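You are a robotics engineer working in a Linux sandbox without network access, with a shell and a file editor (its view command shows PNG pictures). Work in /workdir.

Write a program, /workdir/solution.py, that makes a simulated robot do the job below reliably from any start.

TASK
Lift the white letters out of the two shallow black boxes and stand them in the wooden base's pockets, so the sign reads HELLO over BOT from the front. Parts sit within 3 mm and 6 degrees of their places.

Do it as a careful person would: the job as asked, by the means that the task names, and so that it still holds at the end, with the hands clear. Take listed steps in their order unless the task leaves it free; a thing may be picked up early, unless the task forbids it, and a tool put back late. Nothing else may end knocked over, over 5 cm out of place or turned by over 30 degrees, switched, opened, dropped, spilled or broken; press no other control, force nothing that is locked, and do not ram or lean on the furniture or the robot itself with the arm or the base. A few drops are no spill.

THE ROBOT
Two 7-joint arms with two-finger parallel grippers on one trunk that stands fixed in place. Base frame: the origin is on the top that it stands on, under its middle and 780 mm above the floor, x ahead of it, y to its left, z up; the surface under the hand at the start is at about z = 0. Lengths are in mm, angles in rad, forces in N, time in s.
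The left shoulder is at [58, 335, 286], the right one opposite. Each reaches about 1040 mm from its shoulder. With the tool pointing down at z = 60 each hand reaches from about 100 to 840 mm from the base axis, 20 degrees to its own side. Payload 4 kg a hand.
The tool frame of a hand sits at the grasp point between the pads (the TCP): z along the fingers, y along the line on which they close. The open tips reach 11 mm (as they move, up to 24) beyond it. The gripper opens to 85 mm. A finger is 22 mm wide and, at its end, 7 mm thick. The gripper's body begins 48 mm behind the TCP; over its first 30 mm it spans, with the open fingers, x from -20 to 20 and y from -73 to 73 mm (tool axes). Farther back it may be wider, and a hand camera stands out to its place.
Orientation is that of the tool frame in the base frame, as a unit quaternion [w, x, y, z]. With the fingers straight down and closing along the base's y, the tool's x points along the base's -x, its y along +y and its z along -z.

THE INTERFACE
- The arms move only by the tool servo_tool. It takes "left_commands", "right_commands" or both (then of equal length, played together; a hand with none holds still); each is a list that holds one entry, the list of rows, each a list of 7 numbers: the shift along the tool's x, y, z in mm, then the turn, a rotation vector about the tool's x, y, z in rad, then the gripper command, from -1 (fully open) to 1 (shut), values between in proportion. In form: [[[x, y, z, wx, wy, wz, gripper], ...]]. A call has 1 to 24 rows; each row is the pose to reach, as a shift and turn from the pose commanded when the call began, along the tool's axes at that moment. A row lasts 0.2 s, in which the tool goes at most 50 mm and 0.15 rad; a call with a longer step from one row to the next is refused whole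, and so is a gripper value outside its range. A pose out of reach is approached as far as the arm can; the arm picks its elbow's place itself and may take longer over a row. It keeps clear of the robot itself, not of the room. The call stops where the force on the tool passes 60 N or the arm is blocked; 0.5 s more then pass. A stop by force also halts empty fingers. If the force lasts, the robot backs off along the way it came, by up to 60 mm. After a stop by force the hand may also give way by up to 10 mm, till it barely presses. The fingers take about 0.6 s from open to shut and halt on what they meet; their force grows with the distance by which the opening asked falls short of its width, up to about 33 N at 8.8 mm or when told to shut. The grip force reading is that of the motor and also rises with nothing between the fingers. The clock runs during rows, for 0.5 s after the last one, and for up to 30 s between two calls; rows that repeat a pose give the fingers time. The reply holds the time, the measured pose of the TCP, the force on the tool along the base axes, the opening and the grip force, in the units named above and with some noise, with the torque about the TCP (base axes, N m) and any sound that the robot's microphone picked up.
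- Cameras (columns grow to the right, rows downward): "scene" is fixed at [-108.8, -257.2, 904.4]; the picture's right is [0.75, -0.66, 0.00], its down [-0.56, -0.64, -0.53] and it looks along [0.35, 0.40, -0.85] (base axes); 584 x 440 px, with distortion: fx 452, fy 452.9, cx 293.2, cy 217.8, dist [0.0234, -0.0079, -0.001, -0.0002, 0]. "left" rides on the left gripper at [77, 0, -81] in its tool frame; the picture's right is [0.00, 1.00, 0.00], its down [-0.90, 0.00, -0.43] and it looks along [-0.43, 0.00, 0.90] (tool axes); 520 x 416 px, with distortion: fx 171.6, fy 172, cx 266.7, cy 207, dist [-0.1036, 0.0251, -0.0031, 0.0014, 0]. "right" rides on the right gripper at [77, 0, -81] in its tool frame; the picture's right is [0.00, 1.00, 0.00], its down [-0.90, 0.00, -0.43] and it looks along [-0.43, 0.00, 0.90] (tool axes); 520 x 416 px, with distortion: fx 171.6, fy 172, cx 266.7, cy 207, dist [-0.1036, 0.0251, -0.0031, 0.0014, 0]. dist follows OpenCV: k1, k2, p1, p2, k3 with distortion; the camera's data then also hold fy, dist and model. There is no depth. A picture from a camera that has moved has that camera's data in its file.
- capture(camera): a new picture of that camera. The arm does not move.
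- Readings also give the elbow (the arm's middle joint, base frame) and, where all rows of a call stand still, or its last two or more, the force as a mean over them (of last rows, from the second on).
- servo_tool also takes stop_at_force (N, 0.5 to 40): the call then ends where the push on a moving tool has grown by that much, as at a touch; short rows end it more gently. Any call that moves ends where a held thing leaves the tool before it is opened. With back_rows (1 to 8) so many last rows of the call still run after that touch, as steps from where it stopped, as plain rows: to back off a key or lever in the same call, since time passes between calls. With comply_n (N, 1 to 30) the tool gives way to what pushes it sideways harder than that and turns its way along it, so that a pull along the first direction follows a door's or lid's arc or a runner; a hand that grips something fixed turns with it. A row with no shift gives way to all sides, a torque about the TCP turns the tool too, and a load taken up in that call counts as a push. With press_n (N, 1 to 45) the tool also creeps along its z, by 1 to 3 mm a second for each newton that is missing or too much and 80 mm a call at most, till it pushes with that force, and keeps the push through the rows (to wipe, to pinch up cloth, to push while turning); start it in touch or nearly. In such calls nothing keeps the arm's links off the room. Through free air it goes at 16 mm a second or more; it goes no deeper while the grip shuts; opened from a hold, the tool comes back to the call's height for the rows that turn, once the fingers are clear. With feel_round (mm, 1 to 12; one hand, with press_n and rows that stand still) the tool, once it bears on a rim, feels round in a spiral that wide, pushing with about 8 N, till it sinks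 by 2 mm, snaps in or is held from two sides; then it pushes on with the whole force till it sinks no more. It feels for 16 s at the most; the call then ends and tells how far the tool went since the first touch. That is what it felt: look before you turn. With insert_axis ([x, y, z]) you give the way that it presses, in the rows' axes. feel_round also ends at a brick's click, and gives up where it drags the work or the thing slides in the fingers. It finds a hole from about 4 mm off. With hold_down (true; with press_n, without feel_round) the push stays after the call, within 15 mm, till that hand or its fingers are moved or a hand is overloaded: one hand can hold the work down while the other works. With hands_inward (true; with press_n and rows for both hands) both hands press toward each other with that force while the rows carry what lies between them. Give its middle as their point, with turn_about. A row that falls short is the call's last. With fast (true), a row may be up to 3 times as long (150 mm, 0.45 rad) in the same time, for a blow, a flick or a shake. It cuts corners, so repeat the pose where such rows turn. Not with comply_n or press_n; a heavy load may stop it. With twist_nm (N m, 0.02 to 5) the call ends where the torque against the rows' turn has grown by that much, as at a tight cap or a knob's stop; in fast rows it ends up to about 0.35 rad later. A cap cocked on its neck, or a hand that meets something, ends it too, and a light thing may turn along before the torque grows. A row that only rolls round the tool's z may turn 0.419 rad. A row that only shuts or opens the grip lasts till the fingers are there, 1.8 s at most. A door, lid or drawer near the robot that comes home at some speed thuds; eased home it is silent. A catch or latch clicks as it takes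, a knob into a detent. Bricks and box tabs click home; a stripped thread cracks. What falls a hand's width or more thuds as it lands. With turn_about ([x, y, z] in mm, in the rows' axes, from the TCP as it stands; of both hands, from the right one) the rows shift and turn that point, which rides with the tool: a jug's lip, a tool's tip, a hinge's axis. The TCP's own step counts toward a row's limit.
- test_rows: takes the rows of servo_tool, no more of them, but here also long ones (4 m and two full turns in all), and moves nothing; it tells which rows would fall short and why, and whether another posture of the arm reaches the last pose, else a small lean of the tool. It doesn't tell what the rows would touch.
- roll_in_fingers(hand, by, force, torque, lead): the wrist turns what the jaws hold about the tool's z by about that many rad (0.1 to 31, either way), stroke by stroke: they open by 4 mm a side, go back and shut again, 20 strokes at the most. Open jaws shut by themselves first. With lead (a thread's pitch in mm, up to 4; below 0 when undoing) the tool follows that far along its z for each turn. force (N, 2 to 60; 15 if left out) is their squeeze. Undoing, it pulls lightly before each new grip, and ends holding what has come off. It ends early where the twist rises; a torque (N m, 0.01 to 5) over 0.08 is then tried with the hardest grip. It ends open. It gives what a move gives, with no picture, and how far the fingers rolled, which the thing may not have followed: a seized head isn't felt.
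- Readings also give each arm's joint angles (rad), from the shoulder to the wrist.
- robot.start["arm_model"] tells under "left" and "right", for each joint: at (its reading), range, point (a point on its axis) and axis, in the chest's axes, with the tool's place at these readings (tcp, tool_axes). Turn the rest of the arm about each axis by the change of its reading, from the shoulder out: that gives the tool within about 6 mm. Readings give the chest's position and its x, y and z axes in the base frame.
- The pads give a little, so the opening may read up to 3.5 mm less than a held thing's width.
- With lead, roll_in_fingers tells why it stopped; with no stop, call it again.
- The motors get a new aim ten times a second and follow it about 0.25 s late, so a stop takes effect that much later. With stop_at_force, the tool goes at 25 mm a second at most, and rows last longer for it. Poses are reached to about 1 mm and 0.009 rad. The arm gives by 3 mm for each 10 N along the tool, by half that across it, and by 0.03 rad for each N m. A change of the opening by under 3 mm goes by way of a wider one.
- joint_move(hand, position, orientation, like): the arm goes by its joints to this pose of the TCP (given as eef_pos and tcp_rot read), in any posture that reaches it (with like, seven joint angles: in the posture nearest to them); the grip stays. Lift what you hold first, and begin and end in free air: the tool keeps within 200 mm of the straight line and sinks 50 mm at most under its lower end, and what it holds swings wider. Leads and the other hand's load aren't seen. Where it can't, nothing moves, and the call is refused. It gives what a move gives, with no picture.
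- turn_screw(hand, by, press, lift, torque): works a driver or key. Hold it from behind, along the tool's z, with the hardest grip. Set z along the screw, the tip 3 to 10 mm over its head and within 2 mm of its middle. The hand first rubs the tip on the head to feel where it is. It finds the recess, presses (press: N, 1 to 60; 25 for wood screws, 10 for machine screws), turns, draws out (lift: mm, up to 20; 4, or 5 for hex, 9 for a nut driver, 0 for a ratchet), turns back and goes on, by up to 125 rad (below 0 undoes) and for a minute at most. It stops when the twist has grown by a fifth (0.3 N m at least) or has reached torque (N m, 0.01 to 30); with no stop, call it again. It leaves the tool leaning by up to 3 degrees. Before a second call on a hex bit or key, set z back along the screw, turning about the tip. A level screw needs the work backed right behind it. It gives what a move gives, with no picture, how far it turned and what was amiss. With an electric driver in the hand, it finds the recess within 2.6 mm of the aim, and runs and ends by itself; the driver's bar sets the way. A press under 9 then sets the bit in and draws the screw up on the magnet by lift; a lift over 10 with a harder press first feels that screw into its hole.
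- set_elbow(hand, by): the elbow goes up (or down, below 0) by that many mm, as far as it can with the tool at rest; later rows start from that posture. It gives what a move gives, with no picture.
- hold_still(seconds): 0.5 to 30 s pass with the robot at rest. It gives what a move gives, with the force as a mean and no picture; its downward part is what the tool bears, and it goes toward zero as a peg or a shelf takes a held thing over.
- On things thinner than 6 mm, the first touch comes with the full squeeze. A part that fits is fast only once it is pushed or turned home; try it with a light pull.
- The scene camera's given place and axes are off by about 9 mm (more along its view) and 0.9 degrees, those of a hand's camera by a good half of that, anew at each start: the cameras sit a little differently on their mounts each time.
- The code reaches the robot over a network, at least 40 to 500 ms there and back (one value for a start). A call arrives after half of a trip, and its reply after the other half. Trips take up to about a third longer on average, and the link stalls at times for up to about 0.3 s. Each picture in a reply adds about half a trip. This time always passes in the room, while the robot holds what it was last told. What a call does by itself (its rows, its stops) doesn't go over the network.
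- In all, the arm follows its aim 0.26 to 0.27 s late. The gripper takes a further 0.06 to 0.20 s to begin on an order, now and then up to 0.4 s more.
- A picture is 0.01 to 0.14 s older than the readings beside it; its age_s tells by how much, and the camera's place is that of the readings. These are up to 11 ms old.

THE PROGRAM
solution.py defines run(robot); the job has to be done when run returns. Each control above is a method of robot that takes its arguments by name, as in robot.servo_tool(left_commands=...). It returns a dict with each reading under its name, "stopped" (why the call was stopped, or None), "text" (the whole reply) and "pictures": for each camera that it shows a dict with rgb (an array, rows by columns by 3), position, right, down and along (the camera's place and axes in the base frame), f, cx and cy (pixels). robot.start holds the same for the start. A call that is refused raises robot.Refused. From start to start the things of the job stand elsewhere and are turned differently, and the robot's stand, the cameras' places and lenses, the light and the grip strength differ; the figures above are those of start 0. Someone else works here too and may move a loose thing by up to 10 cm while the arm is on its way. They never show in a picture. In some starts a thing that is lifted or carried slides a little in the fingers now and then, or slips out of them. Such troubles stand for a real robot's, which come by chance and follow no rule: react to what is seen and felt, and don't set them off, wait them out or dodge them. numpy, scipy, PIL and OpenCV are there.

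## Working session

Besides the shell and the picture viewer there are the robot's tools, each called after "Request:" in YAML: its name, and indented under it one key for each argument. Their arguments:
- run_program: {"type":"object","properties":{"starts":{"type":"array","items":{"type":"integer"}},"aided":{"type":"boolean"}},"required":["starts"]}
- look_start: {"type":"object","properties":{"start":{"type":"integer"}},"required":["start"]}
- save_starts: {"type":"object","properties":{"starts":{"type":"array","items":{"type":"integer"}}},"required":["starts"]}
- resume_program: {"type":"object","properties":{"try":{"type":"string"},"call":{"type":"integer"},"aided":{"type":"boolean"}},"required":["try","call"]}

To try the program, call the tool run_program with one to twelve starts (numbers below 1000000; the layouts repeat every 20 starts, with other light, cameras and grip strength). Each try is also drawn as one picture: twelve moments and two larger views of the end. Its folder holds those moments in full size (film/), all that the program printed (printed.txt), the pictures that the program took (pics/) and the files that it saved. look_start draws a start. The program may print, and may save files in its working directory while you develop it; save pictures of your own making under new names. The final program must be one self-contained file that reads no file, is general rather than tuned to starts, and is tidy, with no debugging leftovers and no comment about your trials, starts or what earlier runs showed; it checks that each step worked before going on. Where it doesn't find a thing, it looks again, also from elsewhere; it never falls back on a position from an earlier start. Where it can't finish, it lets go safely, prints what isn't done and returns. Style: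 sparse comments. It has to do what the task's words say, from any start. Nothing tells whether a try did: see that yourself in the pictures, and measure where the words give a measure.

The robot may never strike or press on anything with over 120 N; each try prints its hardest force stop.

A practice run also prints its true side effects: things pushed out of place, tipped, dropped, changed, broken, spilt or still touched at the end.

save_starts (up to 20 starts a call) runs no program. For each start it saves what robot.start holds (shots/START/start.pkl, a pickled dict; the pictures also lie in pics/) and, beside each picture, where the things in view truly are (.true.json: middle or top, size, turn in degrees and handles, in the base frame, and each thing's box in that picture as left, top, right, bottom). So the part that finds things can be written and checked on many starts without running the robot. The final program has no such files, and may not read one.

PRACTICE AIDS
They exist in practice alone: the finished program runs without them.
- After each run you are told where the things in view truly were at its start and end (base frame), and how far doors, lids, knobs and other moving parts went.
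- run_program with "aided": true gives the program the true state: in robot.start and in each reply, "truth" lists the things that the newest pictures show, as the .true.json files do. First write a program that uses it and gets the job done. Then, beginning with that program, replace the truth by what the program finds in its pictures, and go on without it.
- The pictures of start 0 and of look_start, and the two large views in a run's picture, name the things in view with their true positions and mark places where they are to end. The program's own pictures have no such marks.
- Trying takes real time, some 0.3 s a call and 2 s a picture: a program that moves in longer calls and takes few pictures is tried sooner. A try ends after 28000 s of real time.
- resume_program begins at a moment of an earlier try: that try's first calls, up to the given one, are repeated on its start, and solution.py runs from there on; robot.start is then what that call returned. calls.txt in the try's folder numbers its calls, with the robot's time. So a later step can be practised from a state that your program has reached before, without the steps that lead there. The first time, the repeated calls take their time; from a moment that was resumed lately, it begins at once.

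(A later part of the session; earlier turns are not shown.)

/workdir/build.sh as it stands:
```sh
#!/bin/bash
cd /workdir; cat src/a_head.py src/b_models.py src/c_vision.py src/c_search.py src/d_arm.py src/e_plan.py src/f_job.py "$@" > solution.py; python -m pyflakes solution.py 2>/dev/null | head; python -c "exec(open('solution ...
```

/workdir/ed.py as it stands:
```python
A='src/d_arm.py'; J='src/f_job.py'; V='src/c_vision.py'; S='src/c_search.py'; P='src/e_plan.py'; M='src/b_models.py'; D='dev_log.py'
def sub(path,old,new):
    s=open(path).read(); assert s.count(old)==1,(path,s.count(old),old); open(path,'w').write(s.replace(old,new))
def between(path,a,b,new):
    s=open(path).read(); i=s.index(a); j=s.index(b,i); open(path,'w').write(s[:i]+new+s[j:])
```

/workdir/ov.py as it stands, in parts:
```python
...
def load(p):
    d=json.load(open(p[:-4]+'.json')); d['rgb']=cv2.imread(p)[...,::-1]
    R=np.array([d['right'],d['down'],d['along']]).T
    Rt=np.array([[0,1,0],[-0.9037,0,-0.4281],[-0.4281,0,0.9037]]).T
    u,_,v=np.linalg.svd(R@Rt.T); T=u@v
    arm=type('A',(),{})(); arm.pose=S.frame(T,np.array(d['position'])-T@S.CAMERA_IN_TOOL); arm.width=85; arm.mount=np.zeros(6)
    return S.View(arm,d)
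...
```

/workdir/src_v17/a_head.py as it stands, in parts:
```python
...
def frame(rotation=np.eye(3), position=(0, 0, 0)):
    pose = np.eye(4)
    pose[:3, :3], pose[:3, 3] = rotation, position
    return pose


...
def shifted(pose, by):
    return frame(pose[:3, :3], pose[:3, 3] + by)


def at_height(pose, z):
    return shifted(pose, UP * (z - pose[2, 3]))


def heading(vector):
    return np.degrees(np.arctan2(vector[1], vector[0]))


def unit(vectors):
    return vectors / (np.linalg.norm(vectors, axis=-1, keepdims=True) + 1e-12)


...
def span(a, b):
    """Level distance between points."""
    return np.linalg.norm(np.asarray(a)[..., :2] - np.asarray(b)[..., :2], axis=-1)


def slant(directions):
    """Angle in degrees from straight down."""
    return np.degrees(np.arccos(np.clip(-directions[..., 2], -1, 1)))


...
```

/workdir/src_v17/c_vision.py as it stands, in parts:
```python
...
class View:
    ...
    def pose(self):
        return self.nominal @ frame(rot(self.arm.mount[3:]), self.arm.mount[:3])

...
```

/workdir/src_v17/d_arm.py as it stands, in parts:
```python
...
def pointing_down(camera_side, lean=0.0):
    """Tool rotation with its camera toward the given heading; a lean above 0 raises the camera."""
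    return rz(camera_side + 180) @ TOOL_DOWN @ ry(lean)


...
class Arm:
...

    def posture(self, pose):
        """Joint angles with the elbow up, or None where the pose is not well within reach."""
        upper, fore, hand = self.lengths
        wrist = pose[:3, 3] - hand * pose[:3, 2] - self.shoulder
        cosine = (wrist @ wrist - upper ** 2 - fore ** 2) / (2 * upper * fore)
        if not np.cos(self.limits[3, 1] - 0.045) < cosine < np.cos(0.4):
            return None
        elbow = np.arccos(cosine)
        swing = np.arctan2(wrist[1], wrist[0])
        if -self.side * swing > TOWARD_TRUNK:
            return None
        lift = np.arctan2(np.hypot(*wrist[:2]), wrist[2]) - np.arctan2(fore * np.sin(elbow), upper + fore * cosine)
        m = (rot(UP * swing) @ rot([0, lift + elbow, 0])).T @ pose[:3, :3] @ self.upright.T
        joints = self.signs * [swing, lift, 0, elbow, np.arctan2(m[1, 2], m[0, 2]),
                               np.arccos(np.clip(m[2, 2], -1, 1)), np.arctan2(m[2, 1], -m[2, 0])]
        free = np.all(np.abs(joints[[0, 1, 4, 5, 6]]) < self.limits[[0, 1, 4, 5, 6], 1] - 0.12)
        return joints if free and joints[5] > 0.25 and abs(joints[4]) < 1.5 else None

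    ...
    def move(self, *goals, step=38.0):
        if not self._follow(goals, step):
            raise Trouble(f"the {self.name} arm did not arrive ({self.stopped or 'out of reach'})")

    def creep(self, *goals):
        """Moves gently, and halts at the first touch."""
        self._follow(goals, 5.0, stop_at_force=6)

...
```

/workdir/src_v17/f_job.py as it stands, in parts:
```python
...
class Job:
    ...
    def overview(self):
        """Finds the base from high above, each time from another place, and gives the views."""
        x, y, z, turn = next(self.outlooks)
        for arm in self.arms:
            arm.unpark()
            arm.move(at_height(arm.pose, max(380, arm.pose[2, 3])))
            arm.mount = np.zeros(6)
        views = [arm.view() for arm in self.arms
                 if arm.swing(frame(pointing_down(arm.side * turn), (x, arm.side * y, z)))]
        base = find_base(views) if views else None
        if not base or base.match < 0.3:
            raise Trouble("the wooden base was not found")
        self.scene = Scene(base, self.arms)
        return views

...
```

View /workdir/runs/017_start719/film.png

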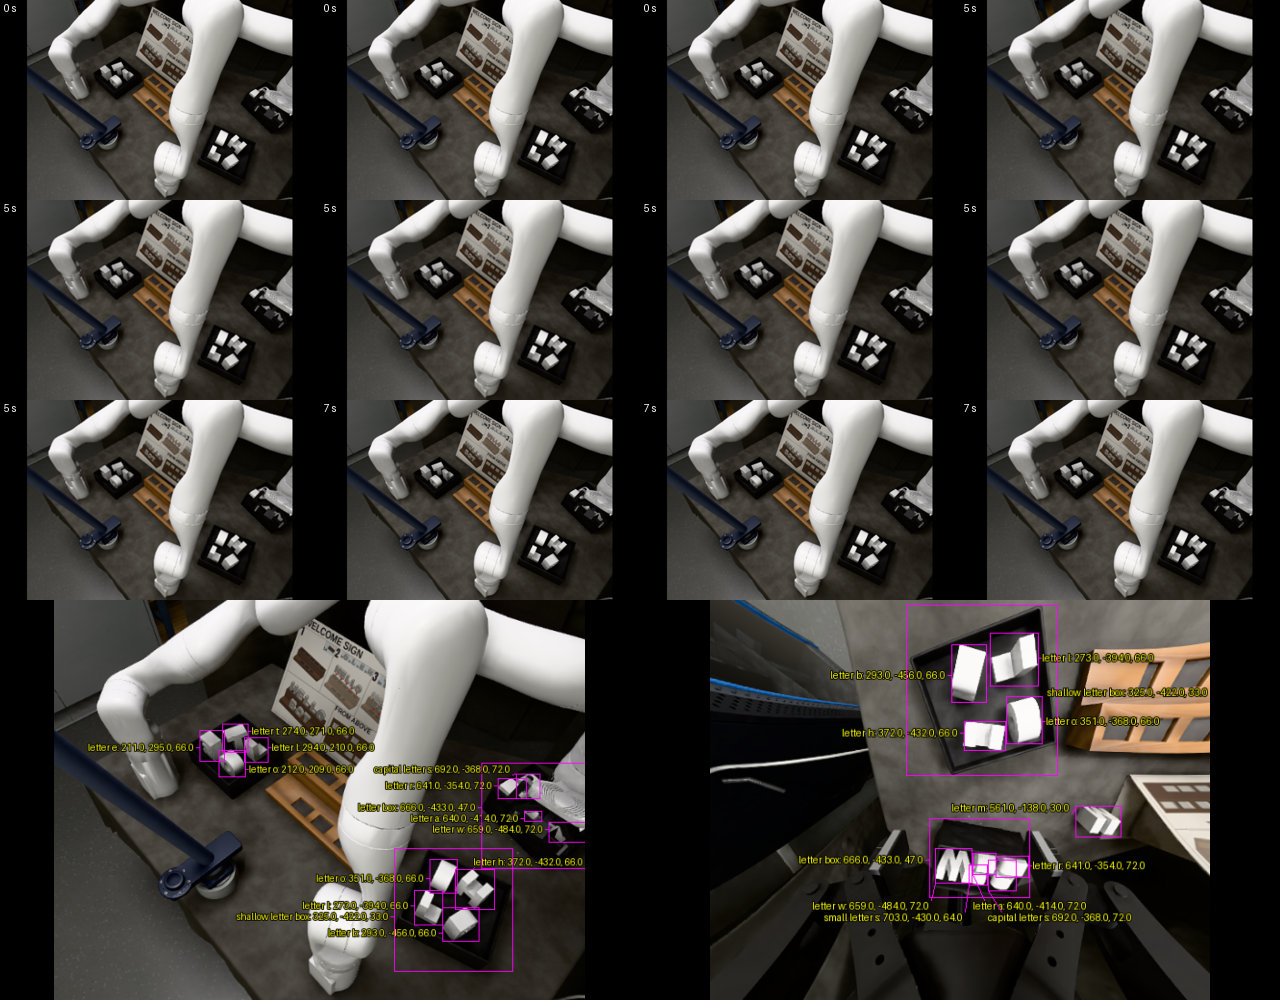

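```bash
cd /workdir && python - <<'E'
import pickle,glob,numpy as np,solution as S
np.set_printoptions(precision=2,suppress=True,linewidth=200)
for n in [719]+list(range(20)):
    s=pickle.load(open('shots/%d/start.pkl'%n,'rb'))
    class R: start=s
    for h in ('left','right'):
        a=S.Arm(R,h); up=S.at_height(a.pose,max(380,a.pose[2,3]))
        w=up[:3,3]-a.lengths[2]*up[:3,2]-a.shoulder
        print(n,h[0],a.pose[:3,3].round(),'slant %.0f'%S.slant(a.pose[:3,2]),'cam %.0f'%S.heading(a.pose[:3,0]),a.joints,'wrist %.0f of %.0f'%(np.linalg.norm(w),a.lengths[:2].sum()),a.posture(up) is not None)
print(a.lengths,a.limits)
E
```

```text
719 l [535. -95. 267.] slant 0 cam 180 [ 0.75  0.88  0.07  0.63 -0.06  1.64  2.44] wrist 754 of 735 False
719 r [ 429. -457.  268.] slant 0 cam 180 [ 0.42  0.33  1.01  1.74 -0.29  1.24 -2.48] wrist 562 of 735 True
0 l [488. 239. 282.] slant 0 cam 180 [-0.34  0.45 -0.83  1.52  0.34  1.32  2.62] wrist 596 of 735 True
0 r [ 437. -144.  353.] slant 0 cam 180 [ 0.07  0.3  -0.55  1.4   0.16  1.48  2.53] wrist 582 of 735 True
1 l [544.  10. 286.] slant 0 cam 180 [ 0.46  0.7  -0.29  0.93  0.18  1.52  2.45] wrist 706 of 735 True
1 r [ 412. -407.  293.] slant 0 cam 180 [ 0.87  0.44  1.56  1.77 -0.45  1.38 -2.37] wrist 541 of 735 True
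2 l [412. 204. 276.] slant 0 cam 180 [-0.19  0.25 -0.66  1.74  0.17  1.21  2.62] wrist 549 of 735 True
2 r [ 436. -148.  340.] slant 0 cam 180 [-0.04  0.33 -0.7   1.44  0.21  1.45  2.49] wrist 581 of 735 True
3 l [367.  84. 336.] slant 0 cam 180 [ 0.43  0.21 -0.31  1.53  0.07  1.41  2.4 ] wrist 563 of 735 True
3 r [ 371. -273.  341.] slant 0 cam 180 [ 2.05 -0.53  1.26  1.76  0.5   1.56  2.3 ] wrist 513 of 735 False
4 l [452. -81. 332.] slant 0 cam 180 [ 0.88  0.65  0.17  0.86 -0.1   1.64  2.4 ] wrist 697 of 735 True
4 r [ 420. -583.  293.] slant 0 cam 180 [-0.36  0.33  0.36  1.51 -0.12  1.31 -2.41] wrist 597 of 735 True
5 l [458. -36. 373.] slant 0 cam 180 [ 0.84  0.58  0.23  0.86 -0.13  1.72  2.48] wrist 675 of 735 True
5 r [ 439. -448.  365.] slant 0 cam 180 [ 0.48  0.28  1.06  1.47 -0.24  1.53 -2.56] wrist 566 of 735 True
6 l [451.  88. 321.] slant 0 cam 180 [ 0.32  0.39 -0.36  1.35  0.14  1.42  2.47] wrist 612 of 735 True
6 r [ 454. -299.  288.] slant 0 cam 180 [-0.8   0.69 -1.53  1.63  0.69  1.5   2.36] wrist 565 of 735 False
7 l [422. 183. 350.] slant 0 cam 180 [-0.01  0.22 -0.5   1.5   0.11  1.45  2.65] wrist 562 of 735 True
7 r [ 440. -133.  270.] slant 0 cam 180 [ 0.02  0.39 -0.65  1.58  0.25  1.26  2.43] wrist 589 of 735 True
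8 l [543.  13. 301.] slant 0 cam 180 [ 0.45  0.7  -0.3   0.9   0.19  1.57  2.46] wrist 705 of 735 True
8 r [ 431. -446.  337.] slant 0 cam 180 [ 0.53  0.28  1.11  1.58 -0.25  1.44 -2.54] wrist 560 of 735 True
9 l [370.  69. 364.] slant 0 cam 180 [ 0.53  0.23 -0.22  1.42  0.05  1.5   2.4 ] wrist 572 of 735 True
9 r [ 484. -246.  272.] slant 0 cam 180 [-0.48  0.54 -1.08  1.55  0.49  1.35  2.49] wrist 592 of 735 False
10 l [458. -42. 363.] slant 0 cam 180 [ 0.8   0.58  0.12  0.88 -0.07  1.69  2.43] wrist 678 of 735 True
10 r [ 434. -629.  332.] slant 0 cam 180 [-0.45  0.41  0.37  1.28 -0.15  1.48 -2.34] wrist 626 of 735 True
11 l [368.  79. 346.] slant 0 cam 180 [ 0.43  0.22 -0.31  1.49  0.07  1.44  2.39] wrist 566 of 735 True
11 r [ 370. -273.  319.] slant 0 cam 180 [ 2.07 -0.57  1.28  1.82  0.54  1.51  2.26] wrist 512 of 735 False
12 l [542.  29. 305.] slant 0 cam 180 [ 0.42  0.67 -0.31  0.94  0.19  1.56  2.48] wrist 697 of 735 True
12 r [ 550. -424.  272.] slant 0 cam 180 [ 0.33  0.58  0.91  1.36 -0.46  1.41 -2.57] wrist 641 of 735 False
13 l [543. -11. 310.] slant 0 cam 180 [ 0.56  0.73 -0.14  0.79  0.1   1.63  2.48] wrist 716 of 735 True
13 r [ 487. -450.  299.] slant 0 cam 180 [ 0.4   0.45  1.03  1.5  -0.39  1.41 -2.48] wrist 599 of 735 True
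14 l [538.  79. 290.] slant 0 cam 180 [ 0.23  0.62 -0.51  1.11  0.29  1.47  2.46] wrist 674 of 735 True
14 r [ 466. -338.  313.] slant 0 cam 180 [-0.85  0.58 -1.38  1.54  0.57  1.5   2.6 ] wrist 572 of 735 False
15 l [459.  16. 373.] slant 0 cam 180 [ 0.57  0.49 -0.18  1.01  0.09  1.65  2.42] wrist 649 of 735 True
15 r [ 443. -315.  308.] slant 0 cam 180 [-0.87  0.66 -1.58  1.62  0.66  1.54  2.4 ] wrist 557 of 735 False
16 l [455. -65. 373.] slant 0 cam 180 [ 0.84  0.63  0.14  0.75 -0.09  1.76  2.4 ] wrist 689 of 735 True
16 r [ 485. -594.  267.] slant 0 cam 180 [-0.24  0.51  0.53  1.36 -0.26  1.34 -2.37] wrist 642 of 735 True
17 l [442. 125. 266.] slant 0 cam 180 [-0.    0.43 -0.72  1.57  0.29  1.26  2.38] wrist 593 of 735 True
17 r [ 370. -273.  349.] slant 0 cam 180 [ 2.05 -0.53  1.25  1.74  0.5   1.58  2.3 ] wrist 512 of 735 False
18 l [458.  44. 362.] slant 0 cam 180 [ 0.59  0.43 -0.04  1.13  0.02  1.58  2.51] wrist 635 of 735 True
18 r [ 362. -284.  351.] slant 0 cam 180 [ 2.   -0.55  1.19  1.76  0.51  1.6   2.3 ] wrist 506 of 735 False
19 l [459. -27. 373.] slant 0 cam 180 [ 0.64  0.57 -0.21  0.88  0.11  1.7   2.35] wrist 670 of 735 True
19 r [ 392. -429.  372.] slant 0 cam -180 [ 0.84  0.14  1.32  1.6  -0.14  1.51 -2.66] wrist 531 of 735 True
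[420.83 314.24 309.5 ] [[-3.05  3.05]
 [-2.2   2.2 ]
 [-3.05  3.05]
 [ 0.03  2.53]
 [-3.05  3.05]
 [-2.04  2.04]
 [-3.05  3.05]]
```

```bash
cd /workdir && python - <<'E'
from ed import *
sub(A,'''    def posture(self, pose):
        """Joint angles with the elbow up, or None where the pose is not well within reach."""
        upper, fore, hand = self.lengths
        wrist = pose[:3, 3] - hand * pose[:3, 2] - self.shoulder
''','''    def _wrist(self, pose):
        return pose[:3, 3] - self.lengths[2] * pose[:3, 2] - self.shoulder

    def posture(self, pose):
        """Joint angles with the elbow up, or None where the pose is not well within reach."""
        upper, fore, _ = self.lengths
        wrist = self._wrist(pose)
''')
sub(A,'''    def creep(self, *goals):''','''    def rise(self, z):
        """Goes up to this height, drawing the hand in where the arm would be stretched too far."""
        goal = at_height(self.pose, max(z, self.pose[2, 3]))
        wrist = self._wrist(goal)
        reach = np.sqrt(max(0, (0.93 * self.lengths[:2].sum()) ** 2 - wrist[2] ** 2))
        self.move(shifted(goal, -unit(wrist * [1, 1, 0]) * max(0, np.hypot(*wrist[:2]) - reach)))

    def creep(self, *goals):''')
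sub(J,'''            arm.move(at_height(arm.pose, max(380, arm.pose[2, 3])))
''','''            arm.rise(380)
''')
E
./build.sh; df -h /workdir | tail -1
```

```text
1520 solution.py
/dev/vda        252G  7.1G   75G   9% /
```

Request:
save_starts:
  starts: [1000,1001,1002,1003,1004,1005,1006,1007,1008,1009,1010,1011,1012,1013,1014,1015,1016,1017,1018,1019]

```text
shots/1000: start.pkl, pics/000_scene.true.json, pics/000_right.true.json, pics/000_left.true.json
shots/1001: start.pkl, pics/000_scene.true.json, pics/000_right.true.json, pics/000_left.true.json
shots/1002: start.pkl, pics/000_scene.true.json, pics/000_right.true.json, pics/000_left.true.json
shots/1003: start.pkl, pics/000_scene.true.json, pics/000_right.true.json, pics/000_left.true.json
shots/1004: start.pkl, pics/000_scene.true.json, pics/000_right.true.json, pics/000_left.true.json
shots/1005: start.pkl, pics/000_scene.true.json, pics/000_right.true.json, pics/000_left.true.json
shots/1006: start.pkl, pics/000_scene.true.json, pics/000_right.true.json, pics/000_left.true.json
shots/1007: start.pkl, pics/000_scene.true.json, pics/000_right.true.json, pics/000_left.true.json
shots/1008: start.pkl, pics/000_scene.true.json, pics/000_right.true.json, pics/000_left.true.json
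shots/1009: start.pkl, pics/000_scene.true.json, pics/000_right.true.json, pics/000_left.true.json
shots/1010: start.pkl, pics/000_scene.true.json, pics/000_right.true.json, pics/000_left.true.json
shots/1011: start.pkl, pics/000_scene.true.json, pics/000_right.true.json, pics/000_left.true.json
shots/1012: start.pkl, pics/000_scene.true.json, pics/000_right.true.json, pics/000_left.true.json
shots/1013: start.pkl, pics/000_scene.true.json, pics/000_right.true.json, pics/000_left.true.json
shots/1014: start.pkl, pics/000_scene.true.json, pics/000_right.true.json, pics/000_left.true.json
shots/1015: start.pkl, pics/000_scene.true.json, pics/000_right.true.json, pics/000_left.true.json
shots/1016: start.pkl, pics/000_scene.true.json, pics/000_right.true.json, pics/000_left.true.json
shots/1017: start.pkl, pics/000_scene.true.json, pics/000_right.true.json, pics/000_left.true.json
shots/1018: start.pkl, pics/000_scene.true.json, pics/000_right.true.json, pics/000_left.true.json
shots/1019: start.pkl, pics/000_scene.true.json, pics/000_right.true.json, pics/000_left.true.json
```

Request:
save_starts:
  starts: [1020,1021,1022,1023,1024,1025,1026,1027,1028,1029,1030,1031,1032,1033,1034,1035,1036,1037,1038,1039]

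```text
shots/1020: start.pkl, pics/000_scene.true.json, pics/000_right.true.json, pics/000_left.true.json
shots/1021: start.pkl, pics/000_scene.true.json, pics/000_right.true.json, pics/000_left.true.json
shots/1022: start.pkl, pics/000_scene.true.json, pics/000_right.true.json, pics/000_left.true.json
shots/1023: start.pkl, pics/000_scene.true.json, pics/000_right.true.json, pics/000_left.true.json
shots/1024: start.pkl, pics/000_scene.true.json, pics/000_right.true.json, pics/000_left.true.json
shots/1025: start.pkl, pics/000_scene.true.json, pics/000_right.true.json, pics/000_left.true.json
shots/1026: start.pkl, pics/000_scene.true.json, pics/000_right.true.json, pics/000_left.true.json
shots/1027: start.pkl, pics/000_scene.true.json, pics/000_right.true.json, pics/000_left.true.json
shots/1028: start.pkl, pics/000_scene.true.json, pics/000_right.true.json, pics/000_left.true.json
shots/1029: start.pkl, pics/000_scene.true.json, pics/000_right.true.json, pics/000_left.true.json
shots/1030: start.pkl, pics/000_scene.true.json, pics/000_right.true.json, pics/000_left.true.json
shots/1031: start.pkl, pics/000_scene.true.json, pics/000_right.true.json, pics/000_left.true.json
shots/1032: start.pkl, pics/000_scene.true.json, pics/000_right.true.json, pics/000_left.true.json
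shots/1033: start.pkl, pics/000_scene.true.json, pics/000_right.true.json, pics/000_left.true.json
shots/1034: start.pkl, pics/000_scene.true.json, pics/000_right.true.json, pics/000_left.true.json
shots/1035: start.pkl, pics/000_scene.true.json, pics/000_right.true.json, pics/000_left.true.json
shots/1036: start.pkl, pics/000_scene.true.json, pics/000_right.true.json, pics/000_left.true.json
shots/1037: start.pkl, pics/000_scene.true.json, pics/000_right.true.json, pics/000_left.true.json
shots/1038: start.pkl, pics/000_scene.true.json, pics/000_right.true.json, pics/000_left.true.json
shots/1039: start.pkl, pics/000_scene.true.json, pics/000_right.true.json, pics/000_left.true.json
```

Request:
save_starts:
  starts: [1040,1041,1042,1043,1044,1045,1046,1047,1048,1049,1050,1051,1052,1053,1054,1055,1056,1057,1058,1059]

```text
shots/1040: start.pkl, pics/000_scene.true.json, pics/000_right.true.json, pics/000_left.true.json
shots/1041: start.pkl, pics/000_scene.true.json, pics/000_right.true.json, pics/000_left.true.json
shots/1042: start.pkl, pics/000_scene.true.json, pics/000_right.true.json, pics/000_left.true.json
shots/1043: start.pkl, pics/000_scene.true.json, pics/000_right.true.json, pics/000_left.true.json
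shots/1044: start.pkl, pics/000_scene.true.json, pics/000_right.true.json, pics/000_left.true.json
shots/1045: start.pkl, pics/000_scene.true.json, pics/000_right.true.json, pics/000_left.true.json
shots/1046: start.pkl, pics/000_scene.true.json, pics/000_right.true.json, pics/000_left.true.json
shots/1047: start.pkl, pics/000_scene.true.json, pics/000_right.true.json, pics/000_left.true.json
shots/1048: start.pkl, pics/000_scene.true.json, pics/000_right.true.json, pics/000_left.true.json
shots/1049: start.pkl, pics/000_scene.true.json, pics/000_right.true.json, pics/000_left.true.json
shots/1050: start.pkl, pics/000_scene.true.json, pics/000_right.true.json, pics/000_left.true.json
shots/1051: start.pkl, pics/000_scene.true.json, pics/000_right.true.json, pics/000_left.true.json
shots/1052: start.pkl, pics/000_scene.true.json, pics/000_right.true.json, pics/000_left.true.json
shots/1053: start.pkl, pics/000_scene.true.json, pics/000_right.true.json, pics/000_left.true.json
shots/1054: start.pkl, pics/000_scene.true.json, pics/000_right.true.json, pics/000_left.true.json
shots/1055: start.pkl, pics/000_scene.true.json, pics/000_right.true.json, pics/000_left.true.json
shots/1056: start.pkl, pics/000_scene.true.json, pics/000_right.true.json, pics/000_left.true.json
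shots/1057: start.pkl, pics/000_scene.true.json, pics/000_right.true.json, pics/000_left.true.json
shots/1058: start.pkl, pics/000_scene.true.json, pics/000_right.true.json, pics/000_left.true.json
shots/1059: start.pkl, pics/000_scene.true.json, pics/000_right.true.json, pics/000_left.true.json
```

Request:
save_starts:
  starts: [1060,1061,1062,1063,1064,1065,1066,1067,1068,1069,1070,1071,1072,1073,1074,1075,1076,1077,1078,1079]

```text
shots/1060: start.pkl, pics/000_scene.true.json, pics/000_right.true.json, pics/000_left.true.json
shots/1061: start.pkl, pics/000_scene.true.json, pics/000_right.true.json, pics/000_left.true.json
shots/1062: start.pkl, pics/000_scene.true.json, pics/000_right.true.json, pics/000_left.true.json
shots/1063: start.pkl, pics/000_scene.true.json, pics/000_right.true.json, pics/000_left.true.json
shots/1064: start.pkl, pics/000_scene.true.json, pics/000_right.true.json, pics/000_left.true.json
shots/1065: start.pkl, pics/000_scene.true.json, pics/000_right.true.json, pics/000_left.true.json
shots/1066: start.pkl, pics/000_scene.true.json, pics/000_right.true.json, pics/000_left.true.json
shots/1067: start.pkl, pics/000_scene.true.json, pics/000_right.true.json, pics/000_left.true.json
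shots/1068: start.pkl, pics/000_scene.true.json, pics/000_right.true.json, pics/000_left.true.json
shots/1069: start.pkl, pics/000_scene.true.json, pics/000_right.true.json, pics/000_left.true.json
shots/1070: start.pkl, pics/000_scene.true.json, pics/000_right.true.json, pics/000_left.true.json
shots/1071: start.pkl, pics/000_scene.true.json, pics/000_right.true.json, pics/000_left.true.json
shots/1072: start.pkl, pics/000_scene.true.json, pics/000_right.true.json, pics/000_left.true.json
shots/1073: start.pkl, pics/000_scene.true.json, pics/000_right.true.json, pics/000_left.true.json
shots/1074: start.pkl, pics/000_scene.true.json, pics/000_right.true.json, pics/000_left.true.json
shots/1075: start.pkl, pics/000_scene.true.json, pics/000_right.true.json, pics/000_left.true.json
shots/1076: start.pkl, pics/000_scene.true.json, pics/000_right.true.json, pics/000_left.true.json
shots/1077: start.pkl, pics/000_scene.true.json, pics/000_right.true.json, pics/000_left.true.json
shots/1078: start.pkl, pics/000_scene.true.json, pics/000_right.true.json, pics/000_left.true.json
shots/1079: start.pkl, pics/000_scene.true.json, pics/000_right.true.json, pics/000_left.true.json
```

Request:
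save_starts:
  starts: [1080,1081,1082,1083,1084,1085,1086,1087,1088,1089,1090,1091,1092,1093,1094,1095,1096,1097,1098,1099]

```text
shots/1080: start.pkl, pics/000_scene.true.json, pics/000_right.true.json, pics/000_left.true.json
shots/1081: start.pkl, pics/000_scene.true.json, pics/000_right.true.json, pics/000_left.true.json
shots/1082: start.pkl, pics/000_scene.true.json, pics/000_right.true.json, pics/000_left.true.json
shots/1083: start.pkl, pics/000_scene.true.json, pics/000_right.true.json, pics/000_left.true.json
shots/1084: start.pkl, pics/000_scene.true.json, pics/000_right.true.json, pics/000_left.true.json
shots/1085: start.pkl, pics/000_scene.true.json, pics/000_right.true.json, pics/000_left.true.json
shots/1086: start.pkl, pics/000_scene.true.json, pics/000_right.true.json, pics/000_left.true.json
shots/1087: start.pkl, pics/000_scene.true.json, pics/000_right.true.json, pics/000_left.true.json
shots/1088: start.pkl, pics/000_scene.true.json, pics/000_right.true.json, pics/000_left.true.json
shots/1089: start.pkl, pics/000_scene.true.json, pics/000_right.true.json, pics/000_left.true.json
shots/1090: start.pkl, pics/000_scene.true.json, pics/000_right.true.json, pics/000_left.true.json
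shots/1091: start.pkl, pics/000_scene.true.json, pics/000_right.true.json, pics/000_left.true.json
shots/1092: start.pkl, pics/000_scene.true.json, pics/000_right.true.json, pics/000_left.true.json
shots/1093: start.pkl, pics/000_scene.true.json, pics/000_right.true.json, pics/000_left.true.json
shots/1094: start.pkl, pics/000_scene.true.json, pics/000_right.true.json, pics/000_left.true.json
shots/1095: start.pkl, pics/000_scene.true.json, pics/000_right.true.json, pics/000_left.true.json
shots/1096: start.pkl, pics/000_scene.true.json, pics/000_right.true.json, pics/000_left.true.json
shots/1097: start.pkl, pics/000_scene.true.json, pics/000_right.true.json, pics/000_left.true.json
shots/1098: start.pkl, pics/000_scene.true.json, pics/000_right.true.json, pics/000_left.true.json
shots/1099: start.pkl, pics/000_scene.true.json, pics/000_right.true.json, pics/000_left.true.json
```

```bash
cd /workdir && cat > sp.py <<'E'
import pickle,glob,numpy as np,solution as S
np.set_printoptions(precision=2,suppress=True,linewidth=200)
rows=[]
for f in glob.glob('shots/*/start.pkl'):
    n=int(f.split('/')[1]); s=pickle.load(open(f,'rb'))
    class R: start=s
    A=[S.Arm(R,h) for h in ('left','right')]
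    for a in A:
        goals=[]; a.move=lambda g:goals.append(g); a.rise(380)
        w=np.linalg.norm(a._wrist(S.at_height(a.pose,max(380,a.pose[2,3]))))
        like=a.posture(S.frame(S.pointing_down(0),(260,a.side*230,340)))
        rows.append([n,a.side,*a.pose[:3,3],S.slant(a.pose[:3,2]),w,S.span(goals[0][:3,3],a.pose[:3,3]),S.span(A[0].pose[:3,3],A[1].pose[:3,3]),*a.joints,*a.shoulder,a.width])
R=np.array(rows); names='n side x y z slant wrist pull hands j1 j2 j3 j4 j5 j6 j7 sx sy sz width'.split()
for side in (1,-1):
    r=R[R[:,1]==side]; print('side',side,len(r))
    for i in range(2,len(names)): print('  %-6s %7.2f (%d) .. %7.2f (%d)'%(names[i],r[:,i].min(),r[r[:,i].argmin(),0],r[:,i].max(),r[r[:,i].argmax(),0]))
print(R[np.argsort(-R[:,6])[:10]][:,[0,1,2,3,4,6,7,12]])
E
python sp.py
```

```text
side 1 121
  x       355.70 (1009) ..  543.60 (1076)
  y       -95.00 (719) ..  243.80 (1022)
  z       263.60 (1066) ..  373.80 (1058)
  slant     0.00 (1096) ..    0.23 (2)
  wrist   537.03 (1060) ..  754.48 (719)
  pull      0.00 (3) ..   85.68 (719)
  hands   303.41 (1003) ..  601.68 (1050)
  j1       -0.65 (1087) ..    0.88 (4)
  j2        0.14 (1009) ..    0.89 (1024)
  j3       -1.48 (1087) ..    0.23 (5)
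  j4        0.58 (1024) ..    1.74 (2)
  j5       -0.13 (5) ..    0.57 (1082)
  j6        1.21 (2) ..    1.78 (1099)
  j7        2.17 (1064) ..    2.73 (1060)
  sx       59.80 (1010) ..   60.27 (1040)
  sy      329.79 (1071) ..  330.29 (1040)
  sz      285.60 (1085) ..  286.00 (1024)
  width    84.80 (1095) ..   85.50 (1022)
side -1 121
  x       348.40 (1093) ..  549.70 (12)
  y      -631.80 (1016) .. -132.60 (7)
  z       264.20 (1004) ..  372.70 (1062)
  slant     0.00 (1096) ..    0.26 (1070)
  wrist   497.04 (1093) ..  642.48 (16)
  pull      0.00 (1096) ..    0.00 (1096)
  hands   303.41 (1003) ..  601.68 (1050)
  j1       -0.92 (1049) ..    2.14 (1003)
  j2       -0.78 (1086) ..    0.71 (1026)
  j3       -1.63 (1041) ..    1.59 (1064)
  j4        1.28 (10) ..    1.85 (1013)
  j5       -0.47 (1001) ..    0.77 (1086)
  j6        1.24 (719) ..    1.67 (1005)
  j7       -2.71 (1051) ..    2.60 (1087)
  sx       59.73 (1039) ..   60.20 (1042)
  sy     -330.21 (1071) .. -329.71 (1040)
  sz      285.60 (1085) ..  286.00 (1024)
  width    84.80 (19) ..   85.60 (1084)
[[ 719.      1.    535.1   -95.    267.    754.48   85.68    0.63]
 [1024.      1.    536.    -91.5   278.6   753.09   83.85    0.58]
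 [1010.      1.    535.7   -91.3   266.3   753.07   84.      0.63]
 [1004.      1.    536.3   -87.8   275.9   751.15   81.59    0.62]
 [1039.      1.    540.9   -50.7   297.3   734.42   61.76    0.69]
 [1048.      1.    542.2   -36.3   287.    727.78   53.79    0.78]
 [  13.      1.    543.3   -10.8   310.5   715.97   39.48    0.79]
 [1068.      1.    543.1    -8.3   288.3   714.59   37.87    0.87]
 [1045.      1.    543.4    -1.9   280.2   711.92   34.64    0.91]
 [1013.      1.    543.4     3.2   290.4   709.34   31.53    0.9 ]]
```

Request:
run_program:
  starts: [719,1024,1010,1039,1003,1086,1087,1016]

```text
start 719: the program ran to its end; ended at 735 s after 308 calls; force stops 0; side effects: none; picture: runs/024_start719/film.png
truly, at the start (base frame, mm): letter h middle [372.0, -432.0, 66.0], turned -96.0 degrees; letter e middle [211.0, 295.0, 66.0], turned 91.0 degrees; letter l middle [273.0, -394.0, 66.0], turned -74.0 degrees; letter l middle [294.0, 210.0, 66.0], turned 2.0 degrees; letter o middle [212.0, 209.0, 66.0], turned -86.0 degrees; letter b middle [293.0, -456.0, 66.0], turned -14.0 degrees; letter o middle [351.0, -368.0, 66.0], turned 16.0 degrees; letter t middle [274.0, 271.0, 66.0], turned 164.0 degrees; letter m middle [561.0, -138.0, 30.0], turned -98.0 degrees; shallow letter box middle [325.0, -422.0, 33.0], turned -72.0 degrees; letter a middle [640.0, -414.0, 72.0], turned -11.0 degrees; sign leaflet middle [550.0, 135.0, 133.0], turned -90.0 degrees; letter w middle [659.0, -484.0, 72.0], turned -101.0 degrees; letter r middle [641.0, -354.0, 72.0], turned -101.0 degrees; stepped sign base middle [315.0, -70.0, 39.0], turned -90.0 degrees; letter box middle [666.0, -433.0, 47.0], turned -102.0 degrees
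truly, at the end (base frame, mm): letter h middle [357.0, 67.0, 100.0], turned 89.0 degrees; letter e middle [357.0, -1.0, 100.0], turned -90.0 degrees; letter l middle [357.0, -71.0, 100.0], turned -90.0 degrees; letter l middle [355.0, -139.0, 100.0], turned -90.0 degrees; letter o middle [271.0, -71.0, 46.0], turned -91.0 degrees; letter b middle [272.0, 0.0, 46.0], turned -89.0 degrees; letter o middle [355.0, -208.0, 100.0], turned 89.0 degrees; letter t middle [273.0, -138.0, 46.0], turned 90.0 degrees
The sign reads HELLO over BOT.

start 1024: the program ran to its end; ended at 566 s after 252 calls; force stops 0; side effects: none; picture: runs/024_start1024/film.png
truly, at the start (base frame, mm): letter h middle [321.0, -427.0, 66.0], turned -87.0 degrees; letter e middle [229.0, 260.0, 66.0], turned 84.0 degrees; letter l middle [238.0, -342.0, 66.0], turned -91.0 degrees; letter l middle [315.0, 198.0, 66.0], turned -116.0 degrees; letter o middle [248.0, 190.0, 66.0], turned -83.0 degrees; letter b middle [236.0, -412.0, 66.0], turned 102.0 degrees; letter o middle [303.0, -334.0, 66.0], turned 20.0 degrees; letter t middle [324.0, 281.0, 66.0], turned -89.0 degrees; letter m middle [561.0, -138.0, 30.0], turned -98.0 degrees; sign leaflet middle [550.0, 135.0, 133.0], turned -90.0 degrees; stepped sign base middle [315.0, -70.0, 39.0], turned -90.0 degrees; shallow letter box middle [279.0, -384.0, 33.0], turned -89.0 degrees; letter r middle [641.0, -354.0, 72.0], turned -101.0 degrees; letter a middle [640.0, -414.0, 72.0], turned -11.0 degrees; letter w middle [659.0, -484.0, 72.0], turned -101.0 degrees; capital letter s middle [692.0, -368.0, 72.0], turned -105.0 degrees
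truly, at the end (base frame, mm): letter h middle [356.0, 67.0, 100.0], turned 90.0 degrees; letter e middle [356.0, -2.0, 100.0], turned -90.0 degrees; letter l middle [355.0, -140.0, 100.0], turned -90.0 degrees; letter l middle [355.0, -70.0, 100.0], turned -90.0 degrees; letter o middle [273.0, -69.0, 46.0], turned -90.0 degrees; letter b middle [273.0, -2.0, 46.0], turned -90.0 degrees; letter o middle [355.0, -208.0, 100.0], turned 90.0 degrees; letter t middle [272.0, -138.0, 46.0], turned -90.0 degrees; shallow letter box middle [279.0, -384.0, 33.0], turned -89.0 degrees
Retrying: the O does not stand as it should
The sign reads HELLO over BOT.

start 1010: the program ran to its end; ended at 605 s after 249 calls; force stops 0; side effects: none; picture: runs/024_start1010/film.png
truly, at the start (base frame, mm): letter h middle [263.0, -472.0, 66.0], turned -95.0 degrees; letter e middle [206.0, 304.0, 66.0], turned -86.0 degrees; letter l middle [190.0, -357.0, 66.0], turned -117.0 degrees; letter l middle [282.0, 212.0, 66.0], turned -10.0 degrees; letter o middle [202.0, 201.0, 66.0], turned -86.0 degrees; letter b middle [202.0, -456.0, 66.0], turned 11.0 degrees; letter o middle [273.0, -386.0, 66.0], turned -9.0 degrees; letter t middle [282.0, 288.0, 66.0], turned -92.0 degrees; letter m middle [461.0, -138.0, 30.0], turned -98.0 degrees; letter w middle [559.0, -484.0, 72.0], turned -101.0 degrees; sign leaflet middle [450.0, 135.0, 133.0], turned -90.0 degrees; letter r middle [541.0, -354.0, 72.0], turned -101.0 degrees; letter a middle [540.0, -414.0, 72.0], turned -11.0 degrees; capital letter s middle [592.0, -368.0, 72.0], turned -105.0 degrees; small letter s middle [603.0, -430.0, 64.0], turned -14.0 degrees; letter box middle [566.0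, -433.0, 47.0], turned -102.0 degrees
truly, at the end (base frame, mm): letter h middle [257.0, 67.0, 100.0], turned 90.0 degrees; letter e middle [257.0, -2.0, 100.0], turned -90.0 degrees; letter l middle [257.0, -70.0, 100.0], turned -90.0 degrees; letter l middle [256.0, -140.0, 100.0], turned -91.0 degrees; letter o middle [173.0, -72.0, 46.0], turned -90.0 degrees; letter b middle [173.0, 0.0, 46.0], turned -90.0 degrees; letter o middle [256.0, -207.0, 100.0], turned 90.0 degrees; letter t middle [172.0, -138.0, 46.0], turned -90.0 degrees; shallow letter box middle [227.0, -424.0, 33.0], turned -97.0 degrees
The sign reads HELLO over BOT.

start 1039: the program ran to its end; ended at 649 s after 262 calls; force stops 0; side effects: none; picture: runs/024_start1039/film.png
truly, at the start (base frame, mm): letter h middle [372.0, -432.0, 66.0], turned -96.0 degrees; letter e middle [211.0, 295.0, 66.0], turned 91.0 degrees; letter l middle [273.0, -394.0, 66.0], turned -74.0 degrees; letter l middle [294.0, 210.0, 66.0], turned 2.0 degrees; letter o middle [212.0, 209.0, 66.0], turned -86.0 degrees; letter b middle [293.0, -456.0, 66.0], turned -14.0 degrees; letter o middle [351.0, -368.0, 66.0], turned 16.0 degrees; letter t middle [274.0, 271.0, 66.0], turned 164.0 degrees; letter m middle [561.0, -138.0, 30.0], turned -98.0 degrees; sign leaflet middle [550.0, 135.0, 133.0], turned -90.0 degrees; letter w middle [659.0, -484.0, 72.0], turned -101.0 degrees; stepped sign base middle [315.0, -70.0, 39.0], turned -90.0 degrees; shallow letter box middle [325.0, -422.0, 33.0], turned -72.0 degrees; letter a middle [640.0, -414.0, 72.0], turned -11.0 degrees; letter box middle [666.0, -433.0, 47.0], turned -102.0 degrees; small letter s middle [703.0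, -430.0, 64.0], turned -14.0 degrees
truly, at the end (base frame, mm): letter h middle [356.0, 68.0, 100.0], turned 90.0 degrees; letter e middle [356.0, -2.0, 100.0], turned -90.0 degrees; letter l middle [356.0, -70.0, 100.0], turned -91.0 degrees; letter l middle [355.0, -140.0, 100.0], turned -90.0 degrees; letter o middle [271.0, -69.0, 46.0], turned -90.0 degrees; letter b middle [272.0, -1.0, 46.0], turned -90.0 degrees; letter o middle [355.0, -208.0, 100.0], turned 90.0 degrees; letter t middle [272.0, -138.0, 46.0], turned 90.0 degrees
Retrying: the L is not where it was seen
The sign reads HELLO over BOT.

start 1003: the program ran to its end; ended at 574 s after 253 calls; force stops 0; side effects: none; picture: runs/024_start1003/film.png
truly, at the start (base frame, mm): letter h middle [306.0, -326.0, 66.0], turned -157.0 degrees; letter e middle [243.0, 437.0, 66.0], turned 119.0 degrees; letter l middle [257.0, -214.0, 66.0], turned -116.0 degrees; letter l middle [356.0, 401.0, 66.0], turned 30.0 degrees; letter o middle [284.0, 361.0, 66.0], turned -58.0 degrees; letter b middle [222.0, -293.0, 66.0], turned -113.0 degrees; letter o middle [332.0, -248.0, 66.0], turned -26.0 degrees; letter t middle [323.0, 480.0, 66.0], turned 175.0 degrees; letter m middle [561.0, 12.0, 30.0], turned -98.0 degrees; stepped sign base middle [315.0, 80.0, 39.0], turned -90.0 degrees; shallow letter box middle [277.0, -270.0, 33.0], turned -114.0 degrees; sign leaflet middle [550.0, 285.0, 133.0], turned -90.0 degrees; letter a middle [640.0, -264.0, 72.0], turned -11.0 degrees; letter r middle [641.0, -204.0, 72.0], turned -101.0 degrees; letter w middle [659.0, -334.0, 72.0], turned -101.0 degrees; capital letter s middle [692.0, -218.0, 72.0], turned -105.0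 degrees
truly, at the end (base frame, mm): letter h middle [355.0, 217.0, 100.0], turned -90.0 degrees; letter e middle [356.0, 149.0, 100.0], turned -91.0 degrees; letter l middle [356.0, 12.0, 100.0], turned -90.0 degrees; letter l middle [356.0, 79.0, 100.0], turned -90.0 degrees; letter o middle [273.0, 81.0, 46.0], turned -91.0 degrees; letter b middle [273.0, 149.0, 46.0], turned -90.0 degrees; letter o middle [357.0, -59.0, 100.0], turned 90.0 degrees; letter t middle [272.0, 12.0, 46.0], turned 90.0 degrees; shallow letter box middle [299.0, 419.0, 33.0], turned -61.0 degrees
The sign reads HELLO over BOT.

start 1086: the program ran to its end; ended at 576 s after 230 calls; force stops 0; side effects: none; picture: runs/024_start1086/film.png
truly, at the start (base frame, mm): letter h middle [302.0, -326.0, 66.0], turned -116.0 degrees; letter e middle [255.0, 470.0, 66.0], turned 82.0 degrees; letter l middle [269.0, -212.0, 66.0], turned -120.0 degrees; letter l middle [325.0, 374.0, 66.0], turned -7.0 degrees; letter o middle [243.0, 385.0, 66.0], turned -95.0 degrees; letter b middle [246.0, -289.0, 66.0], turned 160.0 degrees; letter o middle [341.0, -250.0, 66.0], turned -30.0 degrees; letter t middle [336.0, 459.0, 66.0], turned -101.0 degrees; shallow letter box middle [285.0, -269.0, 33.0], turned -118.0 degrees; letter w middle [659.0, -334.0, 72.0], turned -101.0 degrees; letter a middle [640.0, -264.0, 72.0], turned -11.0 degrees; sign leaflet middle [550.0, 285.0, 133.0], turned -90.0 degrees; stepped sign base middle [315.0, 80.0, 39.0], turned -90.0 degrees; letter r middle [641.0, -204.0, 72.0], turned -101.0 degrees; letter m middle [561.0, 12.0, 30.0], turned -98.0 degrees; letter box middle [666.0, -283.0, 47.0], turned -102.0 degrees
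truly, at the end (base frame, mm): letter h middle [356.0, 217.0, 100.0], turned -90.0 degrees; letter e middle [356.0, 149.0, 100.0], turned -90.0 degrees; letter l middle [357.0, 79.0, 100.0], turned -90.0 degrees; letter l middle [357.0, 12.0, 100.0], turned -90.0 degrees; letter o middle [273.0, 80.0, 46.0], turned 90.0 degrees; letter b middle [273.0, 148.0, 46.0], turned -90.0 degrees; letter o middle [356.0, -59.0, 100.0], turned 90.0 degrees; letter t middle [273.0, 11.0, 46.0], turned 90.0 degrees; shallow letter box middle [290.0, 422.0, 33.0], turned -98.0 degrees
The sign reads HELLO over BOT.

start 1087: the program ran to its end; ended at 542 s after 220 calls; force stops 0; side effects: none; picture: runs/024_start1087/film.png
truly, at the start (base frame, mm): letter h middle [369.0, -230.0, 66.0], turned 9.0 degrees; letter e middle [244.0, 507.0, 66.0], turned 114.0 degrees; letter l middle [284.0, -162.0, 66.0], turned -78.0 degrees; letter l middle [354.0, 462.0, 66.0], turned 25.0 degrees; letter o middle [279.0, 428.0, 66.0], turned -63.0 degrees; letter b middle [305.0, -245.0, 66.0], turned -75.0 degrees; letter o middle [363.0, -142.0, 66.0], turned 12.0 degrees; letter t middle [318.0, 540.0, 66.0], turned -69.0 degrees; letter a middle [640.0, -214.0, 72.0], turned -11.0 degrees; letter w middle [659.0, -284.0, 72.0], turned -101.0 degrees; letter r middle [641.0, -154.0, 72.0], turned -101.0 degrees; small letter s middle [703.0, -230.0, 64.0], turned -14.0 degrees; capital letter s middle [692.0, -168.0, 72.0], turned -105.0 degrees; letter box middle [666.0, -233.0, 47.0], turned -102.0 degrees; sign leaflet middle [550.0, 335.0, 133.0], turned -90.0 degrees; shallow letter box middle [334.0, -194.0, 33.0], turned -76.0 degrees
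truly, at the end (base frame, mm): letter h middle [355.0, 269.0, 100.0], turned 90.0 degrees; letter e middle [356.0, 199.0, 100.0], turned -89.0 degrees; letter l middle [356.0, 61.0, 100.0], turned -89.0 degrees; letter l middle [356.0, 130.0, 100.0], turned -90.0 degrees; letter o middle [273.0, 129.0, 46.0], turned -90.0 degrees; letter b middle [272.0, 199.0, 46.0], turned -89.0 degrees; letter o middle [357.0, -7.0, 100.0], turned 90.0 degrees; letter t middle [272.0, 62.0, 46.0], turned 91.0 degrees; shallow letter box middle [299.0, 484.0, 33.0], turned -66.0 degrees
The sign reads HELLO over BOT.

start 1016: the program ran to its end; ended at 547 s after 232 calls; force stops 0; side effects: none; picture: runs/024_start1016/film.png
truly, at the start (base frame, mm): letter h middle [320.0, -395.0, 66.0], turned -109.0 degrees; letter e middle [264.0, 342.0, 66.0], turned 101.0 degrees; letter l middle [265.0, -269.0, 66.0], turned 134.0 degrees; letter l middle [360.0, 273.0, 66.0], turned 12.0 degrees; letter o middle [279.0, 257.0, 66.0], turned -76.0 degrees; letter b middle [244.0, -365.0, 66.0], turned -110.0 degrees; letter o middle [351.0, -315.0, 66.0], turned -23.0 degrees; letter t middle [344.0, 357.0, 66.0], turned -82.0 degrees; letter w middle [659.0, -434.0, 72.0], turned -101.0 degrees; letter m middle [561.0, -88.0, 30.0], turned -98.0 degrees; stepped sign base middle [315.0, -20.0, 39.0], turned -90.0 degrees; letter a middle [640.0, -364.0, 72.0], turned -11.0 degrees; sign leaflet middle [550.0, 185.0, 133.0], turned -90.0 degrees; letter box middle [666.0, -383.0, 47.0], turned -102.0 degrees; small letter s middle [703.0, -380.0, 64.0], turned -14.0 degrees; shallow letter box middle [298.0, -340.0, 33.0], turned -111.0 degrees
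truly, at the end (base frame, mm): letter h middle [357.0, 118.0, 100.0], turned -90.0 degrees; letter e middle [356.0, 49.0, 100.0], turned -90.0 degrees; letter l middle [356.0, -88.0, 100.0], turned -90.0 degrees; letter l middle [356.0, -21.0, 100.0], turned -90.0 degrees; letter o middle [273.0, -20.0, 46.0], turned -90.0 degrees; letter b middle [273.0, 49.0, 46.0], turned -90.0 degrees; letter o middle [355.0, -159.0, 100.0], turned 90.0 degrees; letter t middle [272.0, -89.0, 46.0], turned 90.0 degrees
Retrying: the L is not where it was seen
The sign reads HELLO over BOT.
```

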